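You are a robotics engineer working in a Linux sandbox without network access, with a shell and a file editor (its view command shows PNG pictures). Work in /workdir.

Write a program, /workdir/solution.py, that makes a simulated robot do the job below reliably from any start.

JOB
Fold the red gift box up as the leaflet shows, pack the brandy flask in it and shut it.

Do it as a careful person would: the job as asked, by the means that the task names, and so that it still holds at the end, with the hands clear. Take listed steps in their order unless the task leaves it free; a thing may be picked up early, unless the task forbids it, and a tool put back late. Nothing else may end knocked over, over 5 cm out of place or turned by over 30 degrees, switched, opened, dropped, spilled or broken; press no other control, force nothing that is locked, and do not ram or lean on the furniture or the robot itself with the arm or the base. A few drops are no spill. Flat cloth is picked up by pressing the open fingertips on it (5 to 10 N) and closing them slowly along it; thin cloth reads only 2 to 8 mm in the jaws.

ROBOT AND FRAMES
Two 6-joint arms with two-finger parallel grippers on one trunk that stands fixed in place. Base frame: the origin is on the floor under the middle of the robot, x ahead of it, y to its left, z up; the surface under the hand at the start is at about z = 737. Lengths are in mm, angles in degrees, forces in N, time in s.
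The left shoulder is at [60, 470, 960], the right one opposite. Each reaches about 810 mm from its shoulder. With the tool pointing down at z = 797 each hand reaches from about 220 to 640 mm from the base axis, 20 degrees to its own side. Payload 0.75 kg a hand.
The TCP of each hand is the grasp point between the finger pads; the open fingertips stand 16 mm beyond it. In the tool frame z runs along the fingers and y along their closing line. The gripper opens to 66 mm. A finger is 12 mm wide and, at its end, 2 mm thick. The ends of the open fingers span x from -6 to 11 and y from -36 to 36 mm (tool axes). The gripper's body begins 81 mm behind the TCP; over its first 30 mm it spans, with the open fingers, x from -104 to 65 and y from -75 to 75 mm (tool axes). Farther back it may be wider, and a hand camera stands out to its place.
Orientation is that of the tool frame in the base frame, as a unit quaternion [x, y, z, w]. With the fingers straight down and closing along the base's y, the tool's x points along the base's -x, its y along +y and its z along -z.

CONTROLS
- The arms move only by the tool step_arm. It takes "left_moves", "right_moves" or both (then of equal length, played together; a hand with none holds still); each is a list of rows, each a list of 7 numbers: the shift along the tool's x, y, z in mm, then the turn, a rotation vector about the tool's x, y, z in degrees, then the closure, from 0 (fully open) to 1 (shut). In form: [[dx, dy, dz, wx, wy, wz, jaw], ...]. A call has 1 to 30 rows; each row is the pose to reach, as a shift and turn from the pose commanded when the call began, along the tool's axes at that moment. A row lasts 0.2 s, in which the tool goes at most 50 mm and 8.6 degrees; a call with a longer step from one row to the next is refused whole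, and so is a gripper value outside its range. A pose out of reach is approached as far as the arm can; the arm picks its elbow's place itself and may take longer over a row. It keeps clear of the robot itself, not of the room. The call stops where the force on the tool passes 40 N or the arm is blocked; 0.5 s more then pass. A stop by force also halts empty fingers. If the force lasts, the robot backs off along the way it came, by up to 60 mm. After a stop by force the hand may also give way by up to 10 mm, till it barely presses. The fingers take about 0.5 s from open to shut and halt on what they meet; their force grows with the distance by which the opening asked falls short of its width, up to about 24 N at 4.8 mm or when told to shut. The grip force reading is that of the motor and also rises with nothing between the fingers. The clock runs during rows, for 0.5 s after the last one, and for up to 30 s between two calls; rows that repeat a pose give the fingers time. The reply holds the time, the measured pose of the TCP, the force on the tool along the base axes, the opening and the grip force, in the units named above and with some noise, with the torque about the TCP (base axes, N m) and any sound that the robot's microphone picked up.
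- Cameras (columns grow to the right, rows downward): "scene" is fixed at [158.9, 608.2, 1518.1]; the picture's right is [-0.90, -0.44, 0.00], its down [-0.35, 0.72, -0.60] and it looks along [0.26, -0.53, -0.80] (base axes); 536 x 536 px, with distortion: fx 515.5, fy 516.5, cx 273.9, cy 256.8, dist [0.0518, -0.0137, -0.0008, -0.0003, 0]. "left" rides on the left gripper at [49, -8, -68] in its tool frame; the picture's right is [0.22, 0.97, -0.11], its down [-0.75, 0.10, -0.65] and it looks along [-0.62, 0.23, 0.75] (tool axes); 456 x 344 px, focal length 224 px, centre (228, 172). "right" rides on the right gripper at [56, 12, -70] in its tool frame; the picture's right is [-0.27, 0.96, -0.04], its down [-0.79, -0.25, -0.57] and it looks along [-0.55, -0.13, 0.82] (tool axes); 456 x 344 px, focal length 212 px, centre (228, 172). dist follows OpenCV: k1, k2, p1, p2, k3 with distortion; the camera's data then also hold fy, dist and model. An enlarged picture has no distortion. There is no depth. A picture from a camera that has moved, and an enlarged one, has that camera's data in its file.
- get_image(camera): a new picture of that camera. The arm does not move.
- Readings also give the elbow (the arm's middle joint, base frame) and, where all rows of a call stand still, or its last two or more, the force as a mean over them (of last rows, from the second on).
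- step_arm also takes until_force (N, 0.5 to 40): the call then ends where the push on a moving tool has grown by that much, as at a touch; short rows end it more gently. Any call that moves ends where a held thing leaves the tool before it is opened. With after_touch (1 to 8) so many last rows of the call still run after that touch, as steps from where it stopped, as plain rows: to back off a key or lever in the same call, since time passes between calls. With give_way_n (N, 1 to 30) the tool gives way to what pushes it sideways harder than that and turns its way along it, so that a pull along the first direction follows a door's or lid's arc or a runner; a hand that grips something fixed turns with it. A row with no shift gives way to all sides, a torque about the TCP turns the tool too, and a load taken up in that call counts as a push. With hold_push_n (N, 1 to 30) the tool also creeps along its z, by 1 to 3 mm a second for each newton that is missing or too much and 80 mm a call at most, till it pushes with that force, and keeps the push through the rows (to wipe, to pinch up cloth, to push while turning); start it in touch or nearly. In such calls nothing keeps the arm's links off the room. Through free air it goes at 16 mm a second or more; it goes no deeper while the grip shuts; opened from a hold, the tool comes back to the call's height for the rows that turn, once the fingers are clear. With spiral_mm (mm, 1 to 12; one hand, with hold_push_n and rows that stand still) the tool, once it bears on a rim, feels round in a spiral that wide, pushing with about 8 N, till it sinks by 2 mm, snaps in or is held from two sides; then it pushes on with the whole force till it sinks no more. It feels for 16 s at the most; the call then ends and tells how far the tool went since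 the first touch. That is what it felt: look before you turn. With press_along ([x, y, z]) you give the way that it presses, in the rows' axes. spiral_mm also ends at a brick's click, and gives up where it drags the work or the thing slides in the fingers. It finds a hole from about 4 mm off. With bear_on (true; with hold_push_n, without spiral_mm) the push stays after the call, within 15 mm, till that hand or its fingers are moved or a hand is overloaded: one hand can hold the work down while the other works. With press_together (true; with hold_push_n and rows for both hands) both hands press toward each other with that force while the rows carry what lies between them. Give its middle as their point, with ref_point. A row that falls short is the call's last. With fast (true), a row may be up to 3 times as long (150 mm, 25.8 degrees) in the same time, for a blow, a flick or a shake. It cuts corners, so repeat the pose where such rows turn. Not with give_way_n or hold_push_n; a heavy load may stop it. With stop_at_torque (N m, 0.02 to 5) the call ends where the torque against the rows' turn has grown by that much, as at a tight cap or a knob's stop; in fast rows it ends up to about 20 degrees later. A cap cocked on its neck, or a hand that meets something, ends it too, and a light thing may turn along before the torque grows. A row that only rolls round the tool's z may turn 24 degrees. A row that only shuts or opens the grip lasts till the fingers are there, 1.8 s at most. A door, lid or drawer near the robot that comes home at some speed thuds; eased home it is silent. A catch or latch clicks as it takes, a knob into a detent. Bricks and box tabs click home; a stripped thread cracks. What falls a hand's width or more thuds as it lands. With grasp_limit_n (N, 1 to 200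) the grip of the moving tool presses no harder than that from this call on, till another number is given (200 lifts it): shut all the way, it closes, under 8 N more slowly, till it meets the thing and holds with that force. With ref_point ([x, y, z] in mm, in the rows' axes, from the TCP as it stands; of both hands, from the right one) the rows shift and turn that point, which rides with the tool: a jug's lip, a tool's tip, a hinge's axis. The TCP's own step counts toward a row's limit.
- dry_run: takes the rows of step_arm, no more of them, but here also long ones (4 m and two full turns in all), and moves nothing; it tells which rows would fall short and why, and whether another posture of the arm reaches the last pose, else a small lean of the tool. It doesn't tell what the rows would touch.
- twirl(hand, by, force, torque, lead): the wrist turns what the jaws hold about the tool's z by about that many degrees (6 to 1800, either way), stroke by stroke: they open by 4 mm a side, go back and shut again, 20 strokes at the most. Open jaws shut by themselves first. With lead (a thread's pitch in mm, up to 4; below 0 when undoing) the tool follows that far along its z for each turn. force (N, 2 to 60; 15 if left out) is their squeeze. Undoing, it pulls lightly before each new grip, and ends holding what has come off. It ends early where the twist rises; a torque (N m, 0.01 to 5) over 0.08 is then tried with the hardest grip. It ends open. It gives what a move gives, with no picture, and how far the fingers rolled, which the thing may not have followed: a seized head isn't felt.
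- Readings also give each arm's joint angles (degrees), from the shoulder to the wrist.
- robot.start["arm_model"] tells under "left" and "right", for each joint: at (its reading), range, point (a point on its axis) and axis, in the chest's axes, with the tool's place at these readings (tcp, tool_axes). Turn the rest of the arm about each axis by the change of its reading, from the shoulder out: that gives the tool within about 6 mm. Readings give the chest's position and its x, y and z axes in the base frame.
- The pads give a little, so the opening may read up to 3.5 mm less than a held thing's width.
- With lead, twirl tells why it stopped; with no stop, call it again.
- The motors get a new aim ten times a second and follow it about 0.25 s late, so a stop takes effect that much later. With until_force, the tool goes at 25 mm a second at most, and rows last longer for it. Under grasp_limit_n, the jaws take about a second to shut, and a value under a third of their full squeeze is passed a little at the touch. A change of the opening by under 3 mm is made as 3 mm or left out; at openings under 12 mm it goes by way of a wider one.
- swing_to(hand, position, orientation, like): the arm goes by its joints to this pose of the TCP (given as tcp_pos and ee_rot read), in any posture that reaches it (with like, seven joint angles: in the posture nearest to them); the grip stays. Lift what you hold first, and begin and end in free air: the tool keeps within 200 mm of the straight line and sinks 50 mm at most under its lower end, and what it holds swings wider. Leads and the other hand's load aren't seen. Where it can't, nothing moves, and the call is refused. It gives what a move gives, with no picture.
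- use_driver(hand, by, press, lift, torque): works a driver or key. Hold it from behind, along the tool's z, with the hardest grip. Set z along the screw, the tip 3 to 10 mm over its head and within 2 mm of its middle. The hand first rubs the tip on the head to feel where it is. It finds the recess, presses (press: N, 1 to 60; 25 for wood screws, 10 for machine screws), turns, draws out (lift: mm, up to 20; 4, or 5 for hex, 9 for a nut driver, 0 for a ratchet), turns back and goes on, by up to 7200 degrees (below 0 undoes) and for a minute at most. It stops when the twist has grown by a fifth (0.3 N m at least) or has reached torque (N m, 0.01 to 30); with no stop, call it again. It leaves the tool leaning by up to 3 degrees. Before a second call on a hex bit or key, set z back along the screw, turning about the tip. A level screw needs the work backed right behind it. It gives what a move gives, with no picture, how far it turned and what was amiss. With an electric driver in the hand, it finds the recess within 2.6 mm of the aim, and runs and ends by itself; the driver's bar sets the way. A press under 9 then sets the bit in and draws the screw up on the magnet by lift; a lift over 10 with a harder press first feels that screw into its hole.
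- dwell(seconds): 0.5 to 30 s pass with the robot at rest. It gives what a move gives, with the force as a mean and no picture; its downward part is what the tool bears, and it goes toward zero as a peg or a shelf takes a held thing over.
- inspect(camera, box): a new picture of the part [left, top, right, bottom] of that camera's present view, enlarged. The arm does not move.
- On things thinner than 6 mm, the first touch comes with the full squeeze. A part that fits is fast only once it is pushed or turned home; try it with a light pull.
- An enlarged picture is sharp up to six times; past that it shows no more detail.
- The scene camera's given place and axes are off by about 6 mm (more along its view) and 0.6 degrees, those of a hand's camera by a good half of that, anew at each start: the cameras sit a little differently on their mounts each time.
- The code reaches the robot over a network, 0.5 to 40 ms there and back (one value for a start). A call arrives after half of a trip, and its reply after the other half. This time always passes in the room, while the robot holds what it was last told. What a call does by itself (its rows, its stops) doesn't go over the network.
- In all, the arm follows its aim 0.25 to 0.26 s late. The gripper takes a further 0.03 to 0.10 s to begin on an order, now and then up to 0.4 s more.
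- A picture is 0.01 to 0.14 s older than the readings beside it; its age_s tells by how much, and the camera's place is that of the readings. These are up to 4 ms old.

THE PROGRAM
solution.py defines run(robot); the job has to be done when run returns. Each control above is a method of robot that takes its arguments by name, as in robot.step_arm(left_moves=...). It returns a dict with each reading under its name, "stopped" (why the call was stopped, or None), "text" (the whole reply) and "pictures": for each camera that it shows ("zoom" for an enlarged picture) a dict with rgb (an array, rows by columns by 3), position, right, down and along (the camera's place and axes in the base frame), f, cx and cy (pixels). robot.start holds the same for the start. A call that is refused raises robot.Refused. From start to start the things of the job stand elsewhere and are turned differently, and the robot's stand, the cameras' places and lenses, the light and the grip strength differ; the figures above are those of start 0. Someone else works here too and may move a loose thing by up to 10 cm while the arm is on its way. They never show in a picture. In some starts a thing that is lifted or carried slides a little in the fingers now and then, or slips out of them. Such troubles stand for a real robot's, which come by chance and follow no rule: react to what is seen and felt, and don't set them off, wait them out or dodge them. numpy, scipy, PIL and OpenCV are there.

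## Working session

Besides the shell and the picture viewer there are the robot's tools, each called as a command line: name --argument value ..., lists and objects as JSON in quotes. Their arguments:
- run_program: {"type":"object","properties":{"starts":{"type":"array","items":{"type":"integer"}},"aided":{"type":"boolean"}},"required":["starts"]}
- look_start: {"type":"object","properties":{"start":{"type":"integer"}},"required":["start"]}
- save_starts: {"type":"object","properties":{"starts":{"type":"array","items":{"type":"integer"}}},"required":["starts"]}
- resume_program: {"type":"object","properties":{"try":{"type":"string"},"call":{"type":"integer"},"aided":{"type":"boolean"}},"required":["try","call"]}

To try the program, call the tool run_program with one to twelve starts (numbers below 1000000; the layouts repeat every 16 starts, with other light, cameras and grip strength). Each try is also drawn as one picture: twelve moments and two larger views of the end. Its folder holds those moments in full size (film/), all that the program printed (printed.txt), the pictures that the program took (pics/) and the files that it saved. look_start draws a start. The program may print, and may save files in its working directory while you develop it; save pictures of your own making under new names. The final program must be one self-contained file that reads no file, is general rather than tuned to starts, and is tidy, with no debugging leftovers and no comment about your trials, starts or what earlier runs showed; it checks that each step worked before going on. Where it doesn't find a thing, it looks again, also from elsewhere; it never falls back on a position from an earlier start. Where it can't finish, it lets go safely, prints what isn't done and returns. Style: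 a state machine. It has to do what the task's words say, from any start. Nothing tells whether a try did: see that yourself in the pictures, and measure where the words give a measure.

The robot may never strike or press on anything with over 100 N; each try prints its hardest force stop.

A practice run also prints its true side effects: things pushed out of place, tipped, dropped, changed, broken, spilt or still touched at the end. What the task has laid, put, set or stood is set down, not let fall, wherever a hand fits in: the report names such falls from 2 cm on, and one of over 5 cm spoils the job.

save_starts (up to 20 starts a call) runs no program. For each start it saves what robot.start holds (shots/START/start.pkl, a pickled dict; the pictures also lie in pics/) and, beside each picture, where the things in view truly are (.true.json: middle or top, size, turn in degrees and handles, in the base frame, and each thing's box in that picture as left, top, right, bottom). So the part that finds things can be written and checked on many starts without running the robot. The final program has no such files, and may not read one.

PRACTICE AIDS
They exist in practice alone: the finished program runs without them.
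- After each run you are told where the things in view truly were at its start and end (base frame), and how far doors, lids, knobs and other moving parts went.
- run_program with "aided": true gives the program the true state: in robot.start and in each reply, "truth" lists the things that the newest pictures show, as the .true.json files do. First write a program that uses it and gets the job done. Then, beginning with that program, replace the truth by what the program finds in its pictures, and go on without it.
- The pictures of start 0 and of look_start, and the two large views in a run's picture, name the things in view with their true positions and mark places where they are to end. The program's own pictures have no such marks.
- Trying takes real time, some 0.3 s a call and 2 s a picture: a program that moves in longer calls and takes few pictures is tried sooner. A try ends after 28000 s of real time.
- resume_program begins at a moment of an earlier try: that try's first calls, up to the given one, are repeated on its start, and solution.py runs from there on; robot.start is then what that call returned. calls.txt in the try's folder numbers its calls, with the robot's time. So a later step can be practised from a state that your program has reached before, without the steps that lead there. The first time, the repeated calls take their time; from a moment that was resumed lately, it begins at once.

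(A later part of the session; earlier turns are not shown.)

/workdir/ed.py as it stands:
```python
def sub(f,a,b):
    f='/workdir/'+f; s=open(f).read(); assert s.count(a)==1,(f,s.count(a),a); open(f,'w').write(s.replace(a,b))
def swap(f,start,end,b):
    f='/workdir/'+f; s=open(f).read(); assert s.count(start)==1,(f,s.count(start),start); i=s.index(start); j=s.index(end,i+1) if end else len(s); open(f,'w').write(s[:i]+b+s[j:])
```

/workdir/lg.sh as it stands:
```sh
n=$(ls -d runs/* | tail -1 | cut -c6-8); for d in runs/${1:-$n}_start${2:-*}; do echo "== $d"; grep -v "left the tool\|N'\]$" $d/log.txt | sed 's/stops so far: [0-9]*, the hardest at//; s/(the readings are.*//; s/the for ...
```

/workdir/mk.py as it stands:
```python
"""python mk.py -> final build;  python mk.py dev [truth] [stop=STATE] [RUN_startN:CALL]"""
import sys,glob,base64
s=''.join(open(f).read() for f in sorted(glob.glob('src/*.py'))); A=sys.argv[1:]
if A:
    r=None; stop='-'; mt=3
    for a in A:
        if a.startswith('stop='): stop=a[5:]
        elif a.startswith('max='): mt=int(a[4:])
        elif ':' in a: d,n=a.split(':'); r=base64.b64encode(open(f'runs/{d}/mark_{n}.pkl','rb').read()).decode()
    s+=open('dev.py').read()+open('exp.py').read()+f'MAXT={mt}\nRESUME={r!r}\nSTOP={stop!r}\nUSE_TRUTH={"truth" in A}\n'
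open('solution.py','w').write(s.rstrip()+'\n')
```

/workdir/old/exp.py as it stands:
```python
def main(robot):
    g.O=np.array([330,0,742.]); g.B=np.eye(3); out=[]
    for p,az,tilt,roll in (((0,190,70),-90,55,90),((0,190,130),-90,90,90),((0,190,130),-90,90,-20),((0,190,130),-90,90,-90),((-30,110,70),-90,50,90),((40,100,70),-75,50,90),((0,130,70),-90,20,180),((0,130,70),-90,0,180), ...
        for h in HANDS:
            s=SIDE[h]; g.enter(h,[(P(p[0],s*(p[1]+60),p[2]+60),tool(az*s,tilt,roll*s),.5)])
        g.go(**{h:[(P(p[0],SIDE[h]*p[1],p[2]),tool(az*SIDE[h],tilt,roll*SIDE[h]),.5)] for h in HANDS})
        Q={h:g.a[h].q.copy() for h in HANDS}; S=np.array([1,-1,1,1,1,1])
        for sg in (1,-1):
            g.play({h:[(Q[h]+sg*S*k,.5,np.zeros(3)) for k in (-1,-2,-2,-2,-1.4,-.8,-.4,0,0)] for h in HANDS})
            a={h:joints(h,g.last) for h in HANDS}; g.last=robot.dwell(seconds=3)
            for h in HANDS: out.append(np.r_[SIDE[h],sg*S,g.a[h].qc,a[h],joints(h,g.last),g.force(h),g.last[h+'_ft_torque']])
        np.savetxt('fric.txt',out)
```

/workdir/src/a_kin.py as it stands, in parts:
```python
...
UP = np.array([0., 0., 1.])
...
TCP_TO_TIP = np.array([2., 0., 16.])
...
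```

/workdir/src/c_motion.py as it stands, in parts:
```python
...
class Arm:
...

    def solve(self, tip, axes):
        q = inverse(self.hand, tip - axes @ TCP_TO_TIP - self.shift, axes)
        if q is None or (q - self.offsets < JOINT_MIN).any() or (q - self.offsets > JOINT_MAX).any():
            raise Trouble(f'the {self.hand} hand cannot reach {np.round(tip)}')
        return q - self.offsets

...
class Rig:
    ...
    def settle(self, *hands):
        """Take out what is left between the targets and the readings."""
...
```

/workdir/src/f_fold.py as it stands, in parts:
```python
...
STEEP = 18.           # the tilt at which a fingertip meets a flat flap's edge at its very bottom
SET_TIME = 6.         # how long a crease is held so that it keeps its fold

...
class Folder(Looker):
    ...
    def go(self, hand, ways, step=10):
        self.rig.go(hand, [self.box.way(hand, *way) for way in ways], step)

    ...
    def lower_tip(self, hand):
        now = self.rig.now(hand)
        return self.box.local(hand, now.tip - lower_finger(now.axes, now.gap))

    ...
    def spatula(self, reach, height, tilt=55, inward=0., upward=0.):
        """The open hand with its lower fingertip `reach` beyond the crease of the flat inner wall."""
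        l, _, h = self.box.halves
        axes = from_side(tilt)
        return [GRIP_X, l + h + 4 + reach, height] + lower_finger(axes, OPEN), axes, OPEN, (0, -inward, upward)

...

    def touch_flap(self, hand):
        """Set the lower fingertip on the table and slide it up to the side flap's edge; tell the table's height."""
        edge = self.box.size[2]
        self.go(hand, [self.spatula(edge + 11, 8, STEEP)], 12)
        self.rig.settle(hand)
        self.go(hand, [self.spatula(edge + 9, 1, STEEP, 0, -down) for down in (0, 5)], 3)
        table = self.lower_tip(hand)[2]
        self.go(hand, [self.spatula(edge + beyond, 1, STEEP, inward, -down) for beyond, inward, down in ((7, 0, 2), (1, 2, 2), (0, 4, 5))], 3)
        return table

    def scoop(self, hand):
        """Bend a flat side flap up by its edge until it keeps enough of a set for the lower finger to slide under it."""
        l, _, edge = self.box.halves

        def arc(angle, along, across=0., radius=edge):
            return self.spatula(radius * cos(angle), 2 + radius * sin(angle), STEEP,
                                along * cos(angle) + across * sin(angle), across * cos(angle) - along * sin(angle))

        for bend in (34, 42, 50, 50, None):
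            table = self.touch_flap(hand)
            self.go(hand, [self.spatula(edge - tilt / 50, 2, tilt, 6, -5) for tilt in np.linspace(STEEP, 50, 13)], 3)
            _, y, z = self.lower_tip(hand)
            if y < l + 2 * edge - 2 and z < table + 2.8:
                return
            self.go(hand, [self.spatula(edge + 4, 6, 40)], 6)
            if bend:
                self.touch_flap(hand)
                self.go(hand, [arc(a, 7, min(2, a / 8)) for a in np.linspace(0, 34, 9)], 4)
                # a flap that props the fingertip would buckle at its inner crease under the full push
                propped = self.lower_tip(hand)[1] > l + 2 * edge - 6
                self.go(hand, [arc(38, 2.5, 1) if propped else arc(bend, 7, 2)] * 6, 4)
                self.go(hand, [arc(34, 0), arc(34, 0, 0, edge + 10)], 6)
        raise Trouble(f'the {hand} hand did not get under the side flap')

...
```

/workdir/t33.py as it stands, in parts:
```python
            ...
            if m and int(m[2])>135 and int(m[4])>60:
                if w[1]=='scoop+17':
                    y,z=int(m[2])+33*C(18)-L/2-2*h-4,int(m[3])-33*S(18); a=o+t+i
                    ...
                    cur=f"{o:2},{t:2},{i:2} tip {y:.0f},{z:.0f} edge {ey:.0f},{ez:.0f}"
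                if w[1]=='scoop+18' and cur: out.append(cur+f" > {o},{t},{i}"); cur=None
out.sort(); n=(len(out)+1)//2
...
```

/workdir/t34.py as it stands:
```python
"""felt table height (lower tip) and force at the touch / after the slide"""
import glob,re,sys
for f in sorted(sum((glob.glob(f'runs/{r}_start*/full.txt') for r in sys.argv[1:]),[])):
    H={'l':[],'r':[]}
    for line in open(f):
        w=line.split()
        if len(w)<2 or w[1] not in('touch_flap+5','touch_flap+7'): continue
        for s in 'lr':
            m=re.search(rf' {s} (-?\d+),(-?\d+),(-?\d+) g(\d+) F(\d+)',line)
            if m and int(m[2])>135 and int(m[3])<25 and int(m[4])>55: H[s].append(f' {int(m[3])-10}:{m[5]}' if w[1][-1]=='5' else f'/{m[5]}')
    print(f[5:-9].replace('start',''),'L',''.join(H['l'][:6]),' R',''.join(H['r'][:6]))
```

```bash
cd /workdir && sed -n 27,60p src/d_vision.py; grep -n "\.shift\|\.pose(" src/*.py | cut -c1-170; for d in 078_start177 085_start209 078_start180 085_start208 085_start218 085_start220 085_start216; do echo $d $(grep -m3 "press_down+4" runs/$d/full.txt | grep -o " [lr] [-0-9,]* g[56][0-9] F[12][0-9]"); done
```

```text
class Eye:
    """A camera on an arm or in the room, with the error of its stated place."""

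    def __init__(self, name, start, arm):
        self.arm = arm
        self.error = np.zeros(6)
        picture = start['pictures'][name]
        first = self.view(picture, read_joints(name, start) if arm else None)
        self.mount, self.focal, self.centre, self.size = first.mount, first.focal, first.centre, first.rgb.shape[1::-1]
        self.sight = self.mount[1] @ [0, -sin(22), cos(22)]

    def pose(self, joints, mount):
        position, axes = mount[0] + self.error[:3], turn(self.error[3:]) @ mount[1]
        if self.arm is None:
            return position, axes
        tip, hand_axes = self.arm.pose(joints)
        return tip + hand_axes @ (position - TCP_TO_TIP), hand_axes @ axes

    def view(self, picture, joints):
        position, axes = picture_pose(picture)
        if self.arm:
            tcp, hand_axes = forward(self.arm.hand, joints)
            position, axes = (position - tcp) @ hand_axes, hand_axes.T @ axes
        return View(picture, self, joints, (position, axes))

    def frame(self, joints, points):
        """The part of the whole picture that shows the points, or None if they are out of sight."""
        position, axes = self.pose(joints, self.mount)
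        local = (points - position) @ axes
        pixels = self.centre + self.focal * local[:, :2] / np.maximum(local[:, 2:], 1)
        low, high = np.clip([pixels.min(0) - 12, pixels.max(0) + 12], 0, self.size)
        return np.r_[low, high].astype(int).tolist() if (high - low).min() > 30 else None


src/c_motion.py:15:        self.shift = np.zeros(3)
src/c_motion.py:28:        return tcp + axes @ TCP_TO_TIP + self.shift, axes
src/c_motion.py:31:        q = inverse(self.hand, tip - axes @ TCP_TO_TIP - self.shift, axes)
src/c_motion.py:40:            q = inverse(self.hand, way.tip - way.axes @ TCP_TO_TIP - self.shift, way.axes)
src/c_motion.py:81:        return Way(*self.arms[hand].pose(self.joints(hand)), self.gap(hand))
src/c_motion.py:85:        return Way(*arm.pose(arm.target), arm.gap, arm.push)
src/d_vision.py:42:        tip, hand_axes = self.arm.pose(joints)
src/d_vision.py:54:        position, axes = self.pose(joints, self.mount)
src/d_vision.py:86:        self.position, self.axes = self.eye.pose(self.joints, self.mount)
src/d_vision.py:181:        errors += [eyes[hand].arm.offsets, eyes[hand].arm.shift]
src/e_look.py:49:        self.rig.travel(**{hand: Way(*self.rig.arms[hand].pose(RESTING[hand]), OPEN) for hand in hands})
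078_start177 l 26,-1,6 g60 F19
085_start209 l 26,-0,7 g60 F21 l 26,-1,7 g60 F16
078_start180
085_start208 l 27,-0,7 g60 F18
085_start218 l 25,-3,9 g60 F22
085_start220 l 26,1,5 g60 F21
085_start216 l 25,0,6 g61 F27 r 25,-0,6 g60 F19
```

```bash
cd /workdir && cat > e.py <<'E'
from ed import *
sub('src/c_motion.py','''        self.shift = np.zeros(3)
''','''        self.shift = np.zeros(3)
        self.droop = 0.           # how much lower the fingertips were felt to be than the camera made them
''')
sub('src/c_motion.py','''    def solve(self, tip, axes):
''','''    def correct_height(self, miss):
        """Take in that the fingertips are that much lower than believed."""
        droop = np.clip(self.droop + miss, -4, 8)
        self.shift[2] -= droop - self.droop
        self.droop = droop

    def solve(self, tip, axes):
''')
sub('src/d_vision.py',"return tip + hand_axes @ (position - TCP_TO_TIP), hand_axes @ axes","return tip + UP * self.arm.droop + hand_axes @ (position - TCP_TO_TIP), hand_axes @ axes")
sub('src/f_fold.py','''SET_TIME = 6. ''','''TOUCHING = 1.5        # the height of a fingertip that stands on the table
SET_TIME = 6. ''')
swap('src/f_fold.py','    def touch_flap(self, hand):','    def scoop(self, hand):','''    def touch_flap(self, hand):
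        """Set the lower fingertip on the table, which tells its true height, and slide it up to the side flap's edge."""
        edge = self.box.size[2]
        self.go(hand, [self.spatula(edge + 11, 8, STEEP)], 12)
        self.rig.settle(hand)
        self.go(hand, [self.spatula(edge + 9, 1, STEEP, 0, -down) for down in (0, 5)], 3)
        self.rig.arms[hand].correct_height(self.lower_tip(hand)[2] - TOUCHING)
        self.go(hand, [self.spatula(edge + beyond, TOUCHING, STEEP, inward, -down)
                       for beyond, inward, down in ((7, 0, 2), (1, 2, 2), (0, 4, 5))], 3)

''')
sub('src/f_fold.py',"            table = self.touch_flap(hand)\n","            self.touch_flap(hand)\n")
sub('src/f_fold.py',"z < table + 2.8","z < TOUCHING + 2.8")
E
python e.py; grep "^#" runs/085_start209/log.txt | head -6; timeout 200 python fake.py 1 | cut -c1-150; python mk.py dev max=3 085_start209:$(grep -m1 "raise the long" runs/085_start209/log.txt | tr -dc 0-9)
```

```text
#0 find the things
#82 clear the table
#101 clear the table
#102 fetch the blank
#144 raise the long walls
#177 raise the long walls
1 fetch the blank [335.   0.] park r0,-15 e30 [ 520. -340.] TROUBLE fetch the blank: the right hand did not get under the side flap | 2s
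```

```bash
cd /workdir && cat > e.py <<'E'
from ed import *
swap('src/f_fold.py','    def touch_flap(self, hand):','    def scoop(self, hand):','''    def touch_flap(self, hand):
        """Set the lower fingertip on the table and slide it up to the side flap's edge; tell the table's height."""
        edge = self.box.size[2]
        self.go(hand, [self.spatula(edge + 11, 8, STEEP)], 12)
        self.rig.settle(hand)
        self.go(hand, [self.spatula(edge + 9, 1, STEEP, 0, -down) for down in (0, 5)], 3)
        self.rig.arms[hand].correct_height(self.lower_tip(hand)[2] - TOUCHING)
        table = self.lower_tip(hand)[2]
        self.go(hand, [self.spatula(edge + beyond, table, STEEP, inward, -down)
                       for beyond, inward, down in ((7, 0, 2), (1, 2, 2), (0, 4, 5))], 3)
        return table

''')
sub('src/f_fold.py',"        for bend in (34, 42, 50, 50, None):\n            self.touch_flap(hand)\n","        for bend in (34, 42, 50, 50, None):\n            table = self.touch_flap(hand)\n")
sub('src/f_fold.py',"z < TOUCHING + 2.8","z < table + 2.8")
E
python e.py; timeout 200 python fake.py 1 | cut -c1-150; echo "Arm.droop=0." > exp.py; python mk.py dev max=3 085_start209:144
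```

```text
1  [335.   0.] park r0,-15 e30 [ 520. -340.] pe19 | tip_lid.lreach=3 6s
```

resume_program --try "085_start209" --call 144 --aided true

```text
start 209: the program ran to its end; ended at 1255 s after 441 calls; force stops 0; side effects: none; picture: runs/086_start209/film.png
truly, at the start (base frame, mm): red gift box middle [386.0, -28.0, 744.0], turned -104.0 degrees; brandy flask middle [417.0, -240.0, 755.0], turned -163.0 degrees; red gift box inside top [390.0, -29.0, 745.0], turned -104.0 degrees; red gift box left front ear middle [345.0, 97.0, 744.0], turned to -0.0 degrees (shut 90.0, open 0.0); red gift box left outer wall middle [414.0, 85.0, 744.0], turned to -0.0 degrees (shut 90.0, open 0.0); red gift box left wall top middle [420.0, 110.0, 744.0], turned to 0.0 degrees (shut 90.0, open 0.0); red gift box left inner wall middle [426.0, 134.0, 744.0], turned to 0.0 degrees (shut 90.0, open 0.0); red gift box right inner wall middle [346.0, -191.0, 744.0], turned to 0.0 degrees (shut 90.0, open 0.0); red gift box front wall middle [317.0, -11.0, 744.0], turned to 0.0 degrees (shut 90.0, open 0.0); red gift box right wall top middle [352.0, -167.0, 744.0], turned to 0.0 degrees (shut 90.0, open 0.0); red gift box right outer wall middle [358.0, -142.0, 744.0], turned to -0.0 degrees (shut 90.0, open 0.0); red gift box right back ear middle [427.0, -154.0, 744.0], turned to 0.0 degrees (shut 90.0, open 0.0); red gift box left back ear middle [481.0, 63.0, 744.0], turned to 0.0 degrees (shut 90.0, open 0.0); red gift box right front ear middle [291.0, -120.0, 744.0], turned to -0.0 degrees (shut 90.0, open 0.0); red gift box back wall middle [456.0, -46.0, 744.0], turned to -0.0 degrees (shut 90.0, open 0.0); red gift box right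 lid wing middle [500.0, -158.0, 744.0], turned to 0.0 degrees (shut 90.0, open 0.0)
truly, at the end (base frame, mm): red gift box middle [333.0, 35.0, 744.0], turned -77.0 degrees; red gift box inside top [337.0, 36.0, 745.0], turned -77.0 degrees; red gift box right wall top middle [354.0, -54.0, 788.0], turned to 94.1 degrees (shut 90.0, open 0.0); red gift box right front ear middle [327.0, -60.0, 765.0], turned to 89.4 degrees (shut 90.0, open 0.0); red gift box right outer wall middle [355.0, -57.0, 766.0], turned to 89.4 degrees (shut 90.0, open 0.0); red gift box right lid wing middle [353.0, -46.0, 771.0], turned to 88.4 degrees (shut 90.0, open 0.0); red gift box right inner wall middle [354.0, -50.0, 766.0], turned to 85.0 degrees (shut 90.0, open 0.0); red gift box right back ear middle [381.0, -47.0, 764.0], turned to 89.4 degrees (shut 90.0, open 0.0); red gift box lid middle [334.0, 35.0, 786.0], turned to 91.3 degrees (shut 90.0, open 0.0); red gift box front wall middle [285.0, 24.0, 766.0], turned to 89.1 degrees (shut 90.0, open 0.0); red gift box tuck flap middle [288.0, 24.0, 765.0], turned to 88.1 degrees (shut 90.0, open 0.0); red gift box back wall middle [381.0, 46.0, 766.0], turned to 91.5 degrees (shut 90.0, open 0.0); red gift box left wall top middle [312.0, 124.0, 788.0], turned to 94.8 degrees (shut 90.0, open 0.0); red gift box left lid wing middle [315.0, 116.0, 771.0], turned to 88.4 degrees (shut 90.0, open 0.0); red gift box left front ear middle [285.0, 117.0, 765.0], turned to 89.4 degrees (shut 90.0, open 0.0); red gift box left inner wall middle [313.0, 120.0, 766.0], turned to 84.3 degrees (shut 90.0, open 0.0)
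truly, parts that move: red gift box left front ear turns from 90 (shut) to 0 (open) degrees: -0 at the start, -0 to 155.4 on the way, 89.4 at the end; red gift box left outer wall turns from 90 (shut) to 0 (open) degrees: -0 at the start, -9.8 to 90.5 on the way, 89.4 at the end; red gift box left wall top turns from 90 (shut) to 0 (open) degrees: 0 at the start, 0 to 138.8 on the way, 94.8 at the end; red gift box left inner wall turns from 90 (shut) to 0 (open) degrees: 0 at the start, -0.9 to 109.2 on the way, 84.3 at the end; red gift box right inner wall turns from 90 (shut) to 0 (open) degrees: 0 at the start, -1.1 to 121.5 on the way, 85 at the end; red gift box front wall turns from 90 (shut) to 0 (open) degrees: 0 at the start, 0 to 91.1 on the way, 89.1 at the end; red gift box right wall top turns from 90 (shut) to 0 (open) degrees: 0 at the start, -0.1 to 139.9 on the way, 94.1 at the end; red gift box right outer wall turns from 90 (shut) to 0 (open) degrees: -0 at the start, -4.8 to 90.6 on the way, 89.4 at the end
```

```bash
cd /workdir && : > exp.py; python t34.py 086; bash lg.sh 086 | cut -c1-200; grep "scoop" runs/086_start209/full.txt | cut -c1-100; sed -i "s/w\[1\]=='scoop+17'/w[1]=='scoop+20'/; s/w\[1\]=='scoop+18'/w[1]=='scoop+21'/" t33.py; python t33.py 085 086
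```

```text
086_209 L  2:13  R  6:21 2:12 1:11
== runs/086_start209
#144 walls;    look0 err [171   4] [ 0.  0. -0.] li:15/6
#201 ears;    look5 err [130   4] [-1. -1. -0.] ri:13/5
#238 ears;    look6 err [207   3] [-0. -1.  0.] ri:13/5
#278 walls;   TEXT 302 ['heard: click']
   look11 err [141   6] [-0.  3.  0.] lbe:93/89 li:15/6
#319 walls;   TEXT 359 ['heard: click']
#380 tuck; #398 wing; #412 wing;    look20 err [142   8] [-0.  1. -0.] lw:50/58
   look21 err [155  11] [ 0.  2. -1.] lw:52/58
#445 flask;    look22 err [200   6] [ 0. -1. -0.] lw:47/58
#479 flask; #480 in;    look23 err [219  13] [-0.  0. -0.] lw:50/58
   look24 err [245  23] [-0. -2. -0.] lw:48/58 rw:63/58
   look25 err [202  21] [ 0. -1.  0.] lw:114/120
   look26 err [145   5] [-1. -0. -0.] rw:107/100
   look27 err [141  11] [-1.  3.  0.]
   look28 err [142  17] [-1.  4. -1.] lw:122/110 rw:93/97
   look29 err [119  23] [-1. -1. -0.] lw:114/109 rw:108/102
   look30 err [142   4] [-1. -1. -1.] rw:75/87
#541 lid;    look31 err [94  4] [-1.  1. -0.] rw:75/87
#585 None; 
159 scoop+10 [-0 -0 0] t0 l 25,0,7 g60 F20 r 22,168,28 g66 F15
160 scoop+14 [-0 -0 0] t0 l 25,-0,7 g60 F20 r 23,168,27 g66 F7
166 scoop+17 ri=16 ro=11 rt=17 [-0 -0 0] t0 l 25,-0,7 g60 F19 r 18,140,38 g66 F8
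167 scoop+20 [-0 -0 0] t0 l 25,-0,7 g60 F19 r 17,138,38 g66 F6
168 scoop+21 ri=4 ro=0 rt=5 [-0 -0 0] t0 l 25,-0,7 g60 F20 r 25,157,42 g66 F10
173 scoop+10 [-0 -0 0] t0 l 25,-0,7 g60 F20 r 14,157,28 g66 F7
183 scoop+10 [-2 -4 0] t0 l 11,154,28 g66 F7 r 22,154,19 g2 F5
 0,12,12 tip -6,24 edge -3,19 > 0,0,0            9,16,20 tip -24,32 edge -15,48 > 0,5,7
 0,14,14 tip -10,28 edge -5,25 > 0,-1,2         10,15,18 tip -20,29 edge -13,42 > 0,4,6
 0,14,28 tip -11,34 edge -11,32 > 0,-1,9        10,18,22 tip -23,29 edge -16,46 > 0,6,8
 0,16,14 tip -8,26 edge -6,25 > 0,2,2           11,17,16 tip -20,28 edge -12,42 > 0,5,4
 3,14,14 tip -7,26 edge -6,26 > 0,0,0           14,13,12 tip -21,31 edge -12,47 > 0,1,1
 3,15,18 tip -8,30 edge -8,31 > 3,1,4           16,14,13 tip -20,29 edge -13,45 > 2,1,1
 9,16,16 tip -19,31 edge -13,45 > 0,4,4         
```

```bash
cd /workdir && cp -r src old/src_087 && python mk.py && wc solution.py && cat fk.sh && cat mk.py && ls
```

```text
 2029 12210 98824 solution.py
(python fake.py 0 1 2 3 4 5 6 7 > /tmp/f1.txt 2>&1) & python fake.py 8 9 10 11 12 13 14 15 > /tmp/f2.txt 2>&1; wait; cat /tmp/f1.txt /tmp/f2.txt | cut -d'|' -f1 | tail -n 16; sed -n 2p /tmp/f1.txt | cut -d'|' -f2
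"""python mk.py -> final build;  python mk.py dev [truth] [stop=STATE] [RUN_startN:CALL]"""
import sys,glob,base64
s=''.join(open(f).read() for f in sorted(glob.glob('src/*.py'))); A=sys.argv[1:]
if A:
    r=None; stop='-'; mt=3
    for a in A:
        if a.startswith('stop='): stop=a[5:]
        elif a.startswith('max='): mt=int(a[4:])
        elif ':' in a: d,n=a.split(':'); r=base64.b64encode(open(f'runs/{d}/mark_{n}.pkl','rb').read()).decode()
    s+=open('dev.py').read()+open('exp.py').read()+f'MAXT={mt}\nRESUME={r!r}\nSTOP={stop!r}\nUSE_TRUTH={"truth" in A}\n'
open('solution.py','w').write(s.rstrip()+'\n')
data.txt
dbg
design.py
dev.py
e.py
ed.py
exp.py
fake.py
fake_extra.py
fk.sh
fric.txt
kin.py
lg.sh
lib.py
log.txt
mk.py
model.py
mont.py
old
pics
runs
sh.py
sheet.png
shots
show.sh
solution.py
src
st.sh
start0
t10.py
t11.py
t12.py
t13.py
t14.py
t15.py
t16.py
t17.py
t18.py
t19.py
t20.py
t21.py
t22.py
t23.py
t24.py
t25.py
t26.py
t27.py
t28.py
t29.py
t3.py
t30.py
t31.py
t32.py
t33.py
t34.py
t4.py
t9.py
vis0.py
```

```bash
cd /workdir && sed -n 1,620p solution.py
```

```text
"""Fold the gift box, pack the flask and shut the lid.

Lengths are in mm, angles in degrees, forces in N.  The box frame has X toward the lid,
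Y to the left and its origin on the table under the middle of the box's floor.
"""
import re
from collections import namedtuple
from contextlib import suppress
from functools import lru_cache, partial
from itertools import product

import cv2
import numpy as np
from scipy.ndimage import distance_transform_edt
from scipy.spatial import ConvexHull
from scipy.spatial.distance import cdist
from scipy.spatial.transform import Rotation

HANDS = ('left', 'right')
SIDE = {'left': 1, 'right': -1}
OTHER = {'left': 'right', 'right': 'left'}
UP = np.array([0., 0., 1.])


class Trouble(Exception):
    """A step did not go as planned."""


# ---------------------------------------------------------------- geometry

def cos(angle):
    return np.cos(np.radians(angle))


def sin(angle):
    return np.sin(np.radians(angle))


def atan2(y, x):
    return np.degrees(np.arctan2(y, x))


def acos(x):
    return np.degrees(np.arccos(np.clip(x, -1, 1)))


def wrap(angle, period=360):
    return (np.asarray(angle) + period / 2) % period - period / 2


def norm(v):
    return np.linalg.norm(v, axis=-1)


def rx(angle):
    c, s = cos(angle), sin(angle)
    return np.array([[1, 0, 0], [0, c, -s], [0, s, c]])


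def ry(angle):
    c, s = cos(angle), sin(angle)
    return np.array([[c, 0, s], [0, 1, 0], [-s, 0, c]])


def rz(angle):
    c, s = cos(angle), sin(angle)
    return np.array([[c, -s, 0], [s, c, 0], [0, 0, 1]])


def turn_between(first, second):
    """The rotation vector, in the first frame's axes, that turns it into the second."""
    return Rotation.from_matrix(first.T @ second).as_rotvec(degrees=True)


def turn(vector):
    return Rotation.from_rotvec(vector, degrees=True).as_matrix()


def tool(heading, tilt, roll):
    """Tool axes that point toward a heading, tilted from straight down; roll 0 has the camera on top."""
    return rz(heading) @ ry(-tilt) @ rx(180) @ rz(roll)


# ---------------------------------------------------------------- the arms

UPPER_ARM = np.array([59.55, 0., 300.])
FOREARM = 300.
WRIST_TO_TCP = 199.8
TCP_TO_TIP = np.array([2., 0., 16.])
JOINT_MIN = np.array([-175., -104, 2, -175, 3, -176])
JOINT_MAX = np.array([175., 70, 178, 175, 126, 176])
SERVO_STIFFNESS = np.array([43, 265, 227, 78, 37, 10.4])      # N m / rad
SERVO_FRICTION = np.array([.31, .57, .35, .10, .14, .26])     # degrees of lag
LINK_MOMENTS = np.array([5.02, 2.49, .15])                    # N m with the link level
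OPEN = 66.


def shoulder(hand):
    return np.array([60., 470. * SIDE[hand], 960.])


def chain(hand, q):
    """The TCP's place and axes, and a point on and the direction of each joint's axis."""
    waist = rz(q[0])
    upper = waist @ ry(q[1])
    fore = upper @ ry(q[2] - 90)
    rolled = fore @ rx(q[3])
    bent = rolled @ ry(q[4])
    root = shoulder(hand)
    elbow = root + upper @ UPPER_ARM
    wrist = elbow + fore[:, 0] * FOREARM
    points = np.array([root, root, elbow, wrist, wrist, wrist])
    axes = np.array([UP, waist[:, 1], waist[:, 1], fore[:, 0], rolled[:, 1], bent[:, 0]])
    return wrist + bent[:, 0] * WRIST_TO_TCP, bent @ rx(q[5]) @ ry(90), points, axes


def forward(hand, q):
    return chain(hand, q)[:2]


def jacobian(hand, q):
    """How the fingertips move with each joint, in mm per radian."""
    tcp, axes, points, joint_axes = chain(hand, q)
    return np.cross(joint_axes, tcp + axes @ TCP_TO_TIP - points).T


def inverse(hand, tcp, axes):
    """The joint angles for a pose of the TCP, or None if it is too far away."""
    wrist = tcp - axes[:, 2] * WRIST_TO_TCP - shoulder(hand)
    span, upper = norm(wrist), norm(UPPER_ARM)
    if span > upper + FOREARM - 1:
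        return None
    heading = atan2(wrist[1], wrist[0])
    slope = atan2(wrist[2], norm(wrist[:2]))
    upper_slope = slope + acos((upper ** 2 + span ** 2 - FOREARM ** 2) / (2 * upper * span))
    fore_slope = slope - acos((FOREARM ** 2 + span ** 2 - upper ** 2) / (2 * FOREARM * span))
    lift = atan2(UPPER_ARM[2], UPPER_ARM[0]) - upper_slope
    m = (rz(heading) @ ry(-fore_slope)).T @ axes @ ry(-90)
    return np.array([heading, lift, 90 - fore_slope - lift,
                     atan2(m[1, 0], -m[2, 0]), acos(m[0, 0]), atan2(m[0, 1], m[0, 2])])


def sag(hand, q):
    """How far each joint gives under the arm's own weight."""
    _, axes, points, joint_axes = chain(hand, q)
    links = np.array([(points[2] - points[1]) / 300, (points[3] - points[2]) / 300, axes[:, 2]])
    levers = joint_axes @ np.cross(links, -UP).T
    levers[2:, 0] = levers[3:, 1] = 0
    return np.degrees(levers @ LINK_MOMENTS / SERVO_STIFFNESS)


def joint_signs(hand):
    return np.where([1, 0, 0, 1, 0, 1], -SIDE[hand], 1)


def read_joints(hand, reading):
    """The joint angles in a reading, refined by the finer reading of the TCP's place."""
    q = np.delete(np.array(reading[hand + '_joint angles'], float), 2) * joint_signs(hand)
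    miss = np.array(reading[hand + '_tcp_pos']) - forward(hand, q)[0]
    q[:3] += np.degrees(np.linalg.lstsq(jacobian(hand, q)[:, :3], miss, rcond=.05)[0])
    return q


def hand_blocks(gap):
    """Middles and half sizes of blocks that enclose the gripper, from the point between the fingertips."""
    blocks = [(-30, 30, -75, 75, 95, 120), (-106, -50, -23, 23, 112, 155), (43, 65, -20, 20, 80, 100),
              (-50, 60, -15, 15, 100, 150), (-40, 40, -40, 40, 120, 235)]
    for near, far, half in ((0, 10, 7), (10, 22, 10), (22, 40, 14), (40, 58, 19), (58, 95, 28)):
        back = gap / 2 + min(28, 1.5 + .14 * (near + 2 * far))
        blocks += [(-half, half, gap / 2, back, near, far), (-half, half, -back, -gap / 2, near, far)]
    blocks = np.array(blocks, float)
    low, high = blocks[:, ::2], blocks[:, 1::2]
    return (low + high) / 2 * [1, 1, -1], (high - low) / 2


BLOCK_GRID = np.array([(x, y, z) for x in (-1, 0, 1) for y in (-1, -.5, 0, .5, 1) for z in (-1, 0, 1)])


def hand_points(tip, axes, gap):
    middles, halves = hand_blocks(gap)
    return (middles[:, None] + halves[:, None] * BLOCK_GRID).reshape(-1, 3) @ axes.T + tip


def hand_distance(tip, axes, gap, points):
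    """How far the nearest of the points is from the gripper."""
    middles, halves = hand_blocks(gap)
    out = np.abs(((points - tip) @ axes)[:, None] - middles) - halves
    return (norm(np.maximum(out, 0)) + np.minimum(out.max(2), 0)).min()


def beam_distance(points):
    """How far the nearest of the points is from the cross beam of the robot's own frame."""
    return np.hypot(np.maximum(points[:, 0] - 178, 0), np.maximum(np.abs(points[:, 2] - 814.5) - 24.5, 0)).min()


# ---------------------------------------------------------------- the box

CARD = 3.
USUAL_SIZE = (185., 102., 50.)
Panel = namedtuple('Panel', 'parent hinge outward outline')


@lru_cache(16)
def cut_net(length, width, height):
    """The panels of the flat blank, parents first, with outlines in the box frame."""
    l, w = length / 2, width / 2
    wall_end, ear, wall_top = l - 3.1, w - 4.2, w + height
    outer, top, inner = l + height, l + height + 6.7, l + 2 * height + 4
    lid, lid_end, wing, tuck_end = width - 2.7, l - 10.8, height - 9.8, l - 15.8
    tuck = wall_top + lid + height - 6
    ear_outline = [(w + 3.8, wall_end), (w + 3.8, wall_end + ear - 3.5), (w + 7.8, wall_end + ear),
                   (w + .63 * height, wall_end + ear), (wall_top - 3.4, wall_end + ear / 2),
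                   (wall_top - 1.8, wall_end)]
    wing_shape = ((0, 0), (.012, .16), (.047, .35), (.11, .51), (.195, .68), (.42, 1), (.755, 1))
    wing_outline = [(wall_top + 3.3 + a * lid, lid_end + b * wing) for a, b in wing_shape]
    wing_outline.append((wall_top + lid - 6.5, lid_end))
    tuck_outline = [(wall_top + lid, tuck_end)]
    tuck_outline += [(tuck - 22 + 22 * sin(a), tuck_end - 22 + 22 * cos(a)) for a in (0, 30, 60, 90)]
    front_outline = [(11 - wall_top, 2), (7.5 - wall_top, 8), (-wall_top, 11.5), (-wall_top, wall_end),
                     (-w, wall_end)]

    def whole(half):
        return half + [(x, -y) for x, y in half[::-1]]

    net = {'base': Panel(None, None, None, whole([(-w, l), (w, l)])),
           'front': Panel('base', (-w, 0), (-1, 0), whole(front_outline)),
           'back': Panel('base', (w, 0), (1, 0), whole([(w, wall_end), (wall_top, wall_end)])),
           'lid': Panel('back', (wall_top, 0), (1, 0), whole([(wall_top, lid_end), (wall_top + lid, lid_end)])),
           'tuck': Panel('lid', (wall_top + lid, 0), (1, 0), whole(tuck_outline))}
    for hand, s in SIDE.items():
        for name, parent, hinge, outline in (
                ('front ear', 'front', wall_end, [(-x, y) for x, y in ear_outline]),
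                ('back ear', 'back', wall_end, ear_outline),
                ('wing', 'lid', lid_end, wing_outline),
                ('outer', 'base', l, [(w, l), (w + 1.6, l + 6), (w + 1.6, outer), (-w - 1.6, outer),
                                      (-w - 1.6, l + 6), (-w, l)]),
                ('top', hand + ' outer', outer, [(w - 2.4, outer), (w - 2.4, top), (2.4 - w, top), (2.4 - w, outer)]),
                ('inner', hand + ' top', top, [(w - 2.4, top), (w - 5.8, inner), (5.8 - w, inner), (2.4 - w, top)])):
            net[f'{hand} {name}'] = Panel(parent, (0, s * hinge), (0, s), [(x, s * y) for x, y in outline])
    return net


def fold_net(net, angles):
    """For each panel, the turn and shift that take its flat outline to its folded place."""
    places = {}
    for name, panel in net.items():
        if panel.parent is None:
            places[name] = np.eye(3), UP * CARD / 2
            continue
        axes, shift = places[panel.parent]
        angle = angles[name]
        fold = ry(-angle * panel.outward[0]) if panel.outward[0] else rx(angle * panel.outward[1])
        hinge = np.array([*panel.hinge, 0.])
        places[name] = axes @ fold, shift + axes @ (hinge - fold @ hinge)
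    return places


@lru_cache(16)
def net_bounds(*size):
    """For each panel, the lines that bound it: inside is where (x, y, 1) times each of them is negative."""
    net = cut_net(*size)
    lines = np.tile([0., 0., -1.], (len(net), 10, 1))
    for panel_lines, panel in zip(lines, net.values()):
        hull = ConvexHull(panel.outline).equations
        panel_lines[:len(hull)] = hull
    return lines


def on_blank(size, x, y):
    points = np.stack([x, y, np.ones_like(x)], -1)
    return np.any([(points @ lines.T).max(-1) <= 0 for lines in net_bounds(*size)], 0)


@lru_cache(16)
def net_rim(*size):
    """Points all round each flat panel: its number, the point, the outward direction and whether the card is cut there."""
    rows = []
    for number, (panel, usual) in enumerate(zip(cut_net(*size).values(), cut_net(*USUAL_SIZE).values())):
        corners = np.array(panel.outline)
        sides = np.roll(corners, -1, 0) - corners
        winding = np.sign(np.sum(corners[:, 0] * sides[:, 1] - corners[:, 1] * sides[:, 0]))
        for corner, side, count in zip(corners, sides, norm(np.roll(usual.outline, -1, 0) - usual.outline) // 7):
            outward = winding * side[::-1] * [1, -1] / norm(side)
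            rows += [(number, *(corner + side * (i + .5) / count), 0, *outward, 0) for i in range(int(count))]
    numbers, points, outward = np.split(np.array(rows), [1, 4], 1)
    return np.int32(numbers[:, 0]), points, outward, ~on_blank(size, *(points + outward).T[:2])


CREASES = tuple(cut_net(*USUAL_SIZE))[1:]
Rim = namedtuple('Rim', 'panels points outward normals cut')
Way = namedtuple('Way', 'tip axes gap push', defaults=(np.zeros(3),))


class Box:
    """What is believed about the box: its place, its size and the angle of each crease."""

    def __init__(self, origin, yaw, size, angles=()):
        self.origin = np.array(origin, float)
        self.yaw = float(yaw)
        self.size = np.array(size, float)
        self.angles = dict.fromkeys(CREASES, 0.) | dict(angles)

    def moved(self, x, y, yaw):
        return Box([x, y, self.origin[2]], yaw, self.size, self.angles)

    def folded(self, angles):
        return Box(self.origin, self.yaw, self.size, self.angles | dict(angles))

    @property
    def halves(self):
        """Half the length, half the width and the height."""
        return self.size * [.5, .5, 1]

    def kink(self, hand):
        """The angle between the outer and the inner wall of a side flap."""
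        return self.angles[hand + ' top'] + self.angles[hand + ' inner']

    def flap_lift(self, hand):
        """How high the end of a side flap stands off the table."""
        outer, top, inner = (self.angles[f'{hand} {crease}'] for crease in ('outer', 'top', 'inner'))
        return self.size[2] * (sin(outer) + sin(outer + top + inner))

    def places(self):
        """The axes and the origin of each folded panel in the base frame."""
        axes, shifts = zip(*fold_net(cut_net(*self.size), self.angles).values())
        return rz(self.yaw) @ np.array(axes), self.origin + np.array(shifts) @ rz(self.yaw).T

    def rim(self):
        panels, points, outward, cut = net_rim(*self.size)
        axes, shifts = (part[panels] for part in self.places())
        return Rim(panels, np.einsum('nij,nj->ni', axes, points) + shifts,
                   np.einsum('nij,nj->ni', axes, outward), axes[:, :, 2], cut)

    def hits(self, eye, points, own):
        """How far from the eye the ray to each point first meets a panel other than its own."""
        axes, shifts = self.places()
        starts = (eye - shifts)[:, None] @ axes
        rays = (points - eye) / norm(points - eye)[:, None] @ axes
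        lengths = -starts[..., 2] / (rays[..., 2] + 1e-9)
        spots = starts + rays * lengths[..., None] + UP
        met = ((spots @ net_bounds(*self.size).transpose(0, 2, 1)).max(2) < 0) & (lengths > 0)
        return np.where(met & (np.arange(len(axes))[:, None] != own), lengths, np.inf).min(0)

    def side_axes(self, hand):
        """The box's axes, mirrored so that Y points to that hand's side."""
        return rz(self.yaw) * [1, SIDE[hand], 1]

    def way(self, hand, point, axes, gap, push=(0, 0, 0)):
        """A waypoint from the terms of the left hand, mirrored for the right one."""
        side = self.side_axes(hand)
        return Way(self.origin + side @ point, side @ axes * [1, SIDE[hand], 1], gap, side @ push)

    def local(self, hand, point):
        return (point - self.origin) @ self.side_axes(hand)


# ---------------------------------------------------------------- moving

def blend(start, goal, t):
    """The waypoint a share t of the way from one to another."""
    return Way(start.tip + (goal.tip - start.tip) * t, start.axes @ turn(turn_between(start.axes, goal.axes) * t),
               start.gap + (goal.gap - start.gap) * t, start.push + (goal.push - start.push) * t)


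class Arm:
    """One arm: the errors of its joint readings and the state of its soft servos."""

    def __init__(self, hand):
        self.hand = hand
        self.offsets = np.zeros(6)
        self.shift = np.zeros(3)
        self.droop = 0.           # how much lower the fingertips were felt to be than the camera made them
        self.target = None
        self.commanded = None
        self.heading = np.zeros(6)
        self.trim = np.zeros(6)
        self.push = np.zeros(3)
        self.gap = OPEN
        self.loaded = False
        self.adrift = False

    def pose(self, q):
        """Where the fingertips truly are at these joint readings."""
        tcp, axes = forward(self.hand, q + self.offsets)
        return tcp + axes @ TCP_TO_TIP + self.shift, axes

    def correct_height(self, miss):
        """Take in that the fingertips are that much lower than believed."""
        droop = np.clip(self.droop + miss, -4, 8)
        self.shift[2] -= droop - self.droop
        self.droop = droop

    def solve(self, tip, axes):
        q = inverse(self.hand, tip - axes @ TCP_TO_TIP - self.shift, axes)
        if q is None or (q - self.offsets < JOINT_MIN).any() or (q - self.offsets > JOINT_MAX).any():
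            raise Trouble(f'the {self.hand} hand cannot reach {np.round(tip)}')
        return q - self.offsets

    def ease(self, *ways):
        """How far a run of poses keeps from the arm's limits and the robot's frame; below zero it is to be avoided."""
        margins, joints = [], []
        for way in ways:
            q = inverse(self.hand, way.tip - way.axes @ TCP_TO_TIP - self.shift, way.axes)
            if q is None or (q - self.offsets < JOINT_MIN + 2).any() or (q - self.offsets > JOINT_MAX - 1).any():
                return -100.
            stretch = norm(way.tip - way.axes[:, 2] * (WRIST_TO_TCP + TCP_TO_TIP[2]) - shoulder(self.hand))
            joints.append(q - self.offsets)
            margins += [*(joints[-1] - JOINT_MIN - 5), *(JOINT_MAX - joints[-1] - 3), (540 - stretch) / 3,
                        beam_distance(hand_points(*way[:3])) - 12]
        return min(margins) if np.abs(np.diff(joints, axis=0)).max(initial=0) < 150 else -100.

    def lead(self, previous, q, push):
        """The command that brings the joints to q and pushes, despite sag and friction."""
        self.heading = np.clip(self.heading + (q - previous) / .12, -1, 1)
        load = np.degrees(jacobian(self.hand, q + self.offsets).T @ push / 1000 / SERVO_STIFFNESS)
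        return q - sag(self.hand, q) + SERVO_FRICTION * self.heading + self.trim + load


class Rig:
    """Moves both arms along waypoints."""

    def __init__(self, robot):
        self.robot = robot
        self.reading = robot.start
        self.arms = {hand: Arm(hand) for hand in HANDS}
        self.heard = ''

    def call(self, name, **arguments):
        try:
            reply = getattr(self.robot, name)(**arguments)
        except self.robot.Refused as refusal:
            raise Trouble(f'{name} was refused: {refusal}') from refusal
        self.reading = {**self.reading, **reply}
        self.heard += reply.get('text', '')
        return reply

    def joints(self, hand):
        return read_joints(hand, self.reading)

    def gap(self, hand):
        return self.reading[hand + '_finger_gap']

    def now(self, hand):
        return Way(*self.arms[hand].pose(self.joints(hand)), self.gap(hand))

    def aim(self, hand):
        arm = self.arms[hand]
        return Way(*arm.pose(arm.target), arm.gap, arm.push)

    def bulk(self, hand):
        """Clouds of points whose hulls enclose the arm; the last ten are the fingers."""
        joints = chain(hand, self.joints(hand) + self.arms[hand].offsets)[2][1:4, None] + 30 * BLOCK_GRID
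        return [np.vstack(joints[:2]), np.vstack(joints[1:]), *hand_points(*self.now(hand)[:3]).reshape(-1, len(BLOCK_GRID), 3)]

    def wait(self, seconds):
        self.call('dwell', seconds=seconds)

    def swing(self, hand, q):
        """Go by the joints; afterwards the commanded pose is known exactly."""
        tcp, axes = forward(hand, q)
        self.call('swing_to', hand=hand, position=tcp.tolist(),
                  orientation=Rotation.from_matrix(axes).as_quat().tolist(),
                  like=np.insert(q * joint_signs(hand), 2, 0).tolist())
        arm = self.arms[hand]
        arm.commanded, arm.target, arm.push, arm.adrift = q, self.joints(hand), np.zeros(3), False

    def play(self, paths):
        """Run equally long lists of (joints, gap, push), one for each moving hand."""
        commands = {hand: [] for hand in paths}
        previous = {hand: self.joints(hand) for hand in paths}
        last = {hand: self.arms[hand].commanded for hand in paths}
        for steps in zip(*paths.values()):
            goals, parts = {}, 1
            for hand, (q, gap, push) in zip(paths, steps):
                goals[hand] = self.arms[hand].lead(previous[hand], q, push), gap
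                previous[hand] = q
                a, b = forward(hand, last[hand]), forward(hand, goals[hand][0])
                parts = max(parts, 1 + int(max(norm(a[0] - b[0]) / 45, norm(turn_between(a[1], b[1])) / 7.8)))
            for hand, (goal, gap) in goals.items():
                commands[hand] += [(q, gap) for q in np.linspace(last[hand], goal, parts + 1)[1:]]
                last[hand] = goal
        self.send(commands)
        for hand, path in paths.items():
            self.arms[hand].target, _, self.arms[hand].push = path[-1]

    def send(self, commands):
        """Send lists of (joints, gap) in as many calls as it takes."""
        while any(commands.values()):
            done = self.step({hand: rows[:30] for hand, rows in commands.items()})
            commands = {hand: rows[done:] for hand, rows in commands.items()}

    def step(self, commands):
        """Make one call and tell how many rows it got through."""
        moves = {}
        for hand, rows in commands.items():
            start, start_axes = forward(hand, self.arms[hand].commanded)
            moves[hand + '_moves'] = []
            for q, gap in rows:
                tcp, axes = forward(hand, q)
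                row = np.r_[(tcp - start) @ start_axes, turn_between(start_axes, axes), np.clip(1 - gap / OPEN, 0, 1)]
                moves[hand + '_moves'].append(row.tolist())
        reply = self.call('step_arm', **moves)
        early = re.search(r'(?:stopped in|out of reach.*?) row (\d+)', f"{reply['stopped']} {reply['text']}")
        done = min(int(early[1]), len(rows)) if early else len(rows)
        for hand, rows in commands.items():
            self.arms[hand].commanded, self.arms[hand].gap = rows[done - 1]
        if reply['stopped']:
            self.recover(reply['stopped'], any(self.arms[hand].loaded for hand in commands))
        elif early:
            self.give_up('a pose was out of reach', commands)
        return done

    def give_up(self, reason, hands):
        for hand in hands:
            arm = self.arms[hand]
            arm.target, arm.push, arm.adrift = self.joints(hand), np.zeros(3), True
        raise Trouble(reason)

    def recover(self, stop, loaded):
        """A stop leaves both arms commanded to stay where they are; a flap sliding off the fingers is no reason for one."""
        wanted = {hand: arm.commanded for hand, arm in self.arms.items()}
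        for hand, arm in self.arms.items():
            arm.commanded, arm.adrift = self.joints(hand) - sag(hand, self.joints(hand)), True
        if loaded or 'left the tool' not in stop:
            self.give_up(stop, HANDS)
        self.send({hand: [(q, arm.gap) for q in np.linspace(arm.commanded, wanted[hand], 5)[1:]]
                   for hand, arm in self.arms.items()})

    def move(self, step, **ways):
        """Go straight from waypoint to waypoint, at most `step` mm a row; the hands keep in time."""
        paths = {hand: [] for hand in ways}
        here = {hand: self.aim(hand) for hand in ways}
        for goals in zip(*ways.values()):
            goals = dict(zip(ways, goals))
            turns = {hand: turn_between(here[hand].axes, goals[hand].axes) for hand in ways}
            rows = 1 + int(max(max(norm(goal.tip - here[hand].tip) / step, norm(turns[hand]) / 6,
                                   norm(goal.push - here[hand].push) / 2) for hand, goal in goals.items()) - 1e-6)
            for hand, goal in goals.items():
                for t in np.arange(1, rows + 1) / rows:
                    way = blend(here[hand], goal, t)
                    paths[hand].append((self.arms[hand].solve(way.tip, way.axes), way.gap, way.push))
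            here = goals
        self.play(paths)

    def go(self, hand, ways, step=10):
        self.move(step, **{hand: ways})

    def grip(self, hand, *gaps):
        """Work the fingers with the arm at rest."""
        self.send({hand: [(self.arms[hand].commanded, gap) for gap in gaps]})

    def travel(self, **goals):
        """Go through free air, evenly in the joints."""
        for hand in goals:
            if self.arms[hand].adrift:
                self.swing(hand, self.arms[hand].commanded)
        ends = {hand: self.arms[hand].solve(goal.tip, goal.axes) for hand, goal in goals.items()}
        rows = 2 + int(max(np.max(np.abs(q - self.arms[hand].target) / [4, 4, 4, 7, 7, 7]) for hand, q in ends.items()))
        self.unsettle(*goals)
        self.play({hand: [(q, goals[hand].gap, np.zeros(3)) for q in np.linspace(self.arms[hand].target, end, rows)[1:]]
                   for hand, end in ends.items()})

    def unsettle(self, *hands):
        """Drop the corrections of the last settling, which hold only for its pose and push."""
        for hand in hands:
            self.arms[hand].trim = np.zeros(6)

    def settle(self, *hands):
        """Take out what is left between the targets and the readings."""
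        arms = {hand: self.arms[hand] for hand in hands}
        for attempt in range(3):
            if all(norm(self.now(hand).tip - self.aim(hand).tip) < 1.2 for hand in hands):
                break
            for hand, arm in arms.items():
                arm.trim = np.clip(arm.trim + .7 * (attempt > 0) * (arm.target - self.joints(hand)), -1.5, 1.5)
            self.play({hand: [(arm.target, arm.gap, arm.push)] for hand, arm in arms.items()})



# ---------------------------------------------------------------- seeing

CELL = 5.
TABLE_X, TABLE_Y = np.meshgrid(np.arange(0, 900, CELL), np.arange(-650, 650, CELL), indexing='ij')
TABLE_Z = 740.
RED = .16            # how much redder than the table the card is at the least
LEAFLET_WIDTH = 420.
FLASK_HEIGHT = 25.
Place = namedtuple('Place', 'origin yaw')


def sample(picture, pixels):
    """The picture's values at a grid of pixels; zero beyond its ends."""
    return cv2.remap(picture, np.clip(pixels, -9, 9999).astype(np.float32), None, cv2.INTER_LINEAR)


def table_points(z):
    return np.dstack([TABLE_X, TABLE_Y, np.full(TABLE_X.shape, z)])


def picture_pose(picture):
    return np.array(picture['position']), np.column_stack([picture[key] for key in ('right', 'down', 'along')])


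class Eye:
    """A camera on an arm or in the room, with the error of its stated place."""

    def __init__(self, name, start, arm):
        self.arm = arm
        self.error = np.zeros(6)
        picture = start['pictures'][name]
        first = self.view(picture, read_joints(name, start) if arm else None)
        self.mount, self.focal, self.centre, self.size = first.mount, first.focal, first.centre, first.rgb.shape[1::-1]
        self.sight = self.mount[1] @ [0, -sin(22), cos(22)]

    def pose(self, joints, mount):
        position, axes = mount[0] + self.error[:3], turn(self.error[3:]) @ mount[1]
        if self.arm is None:
            return position, axes
        tip, hand_axes = self.arm.pose(joints)
        return tip + UP * self.arm.droop + hand_axes @ (position - TCP_TO_TIP), hand_axes @ axes
```

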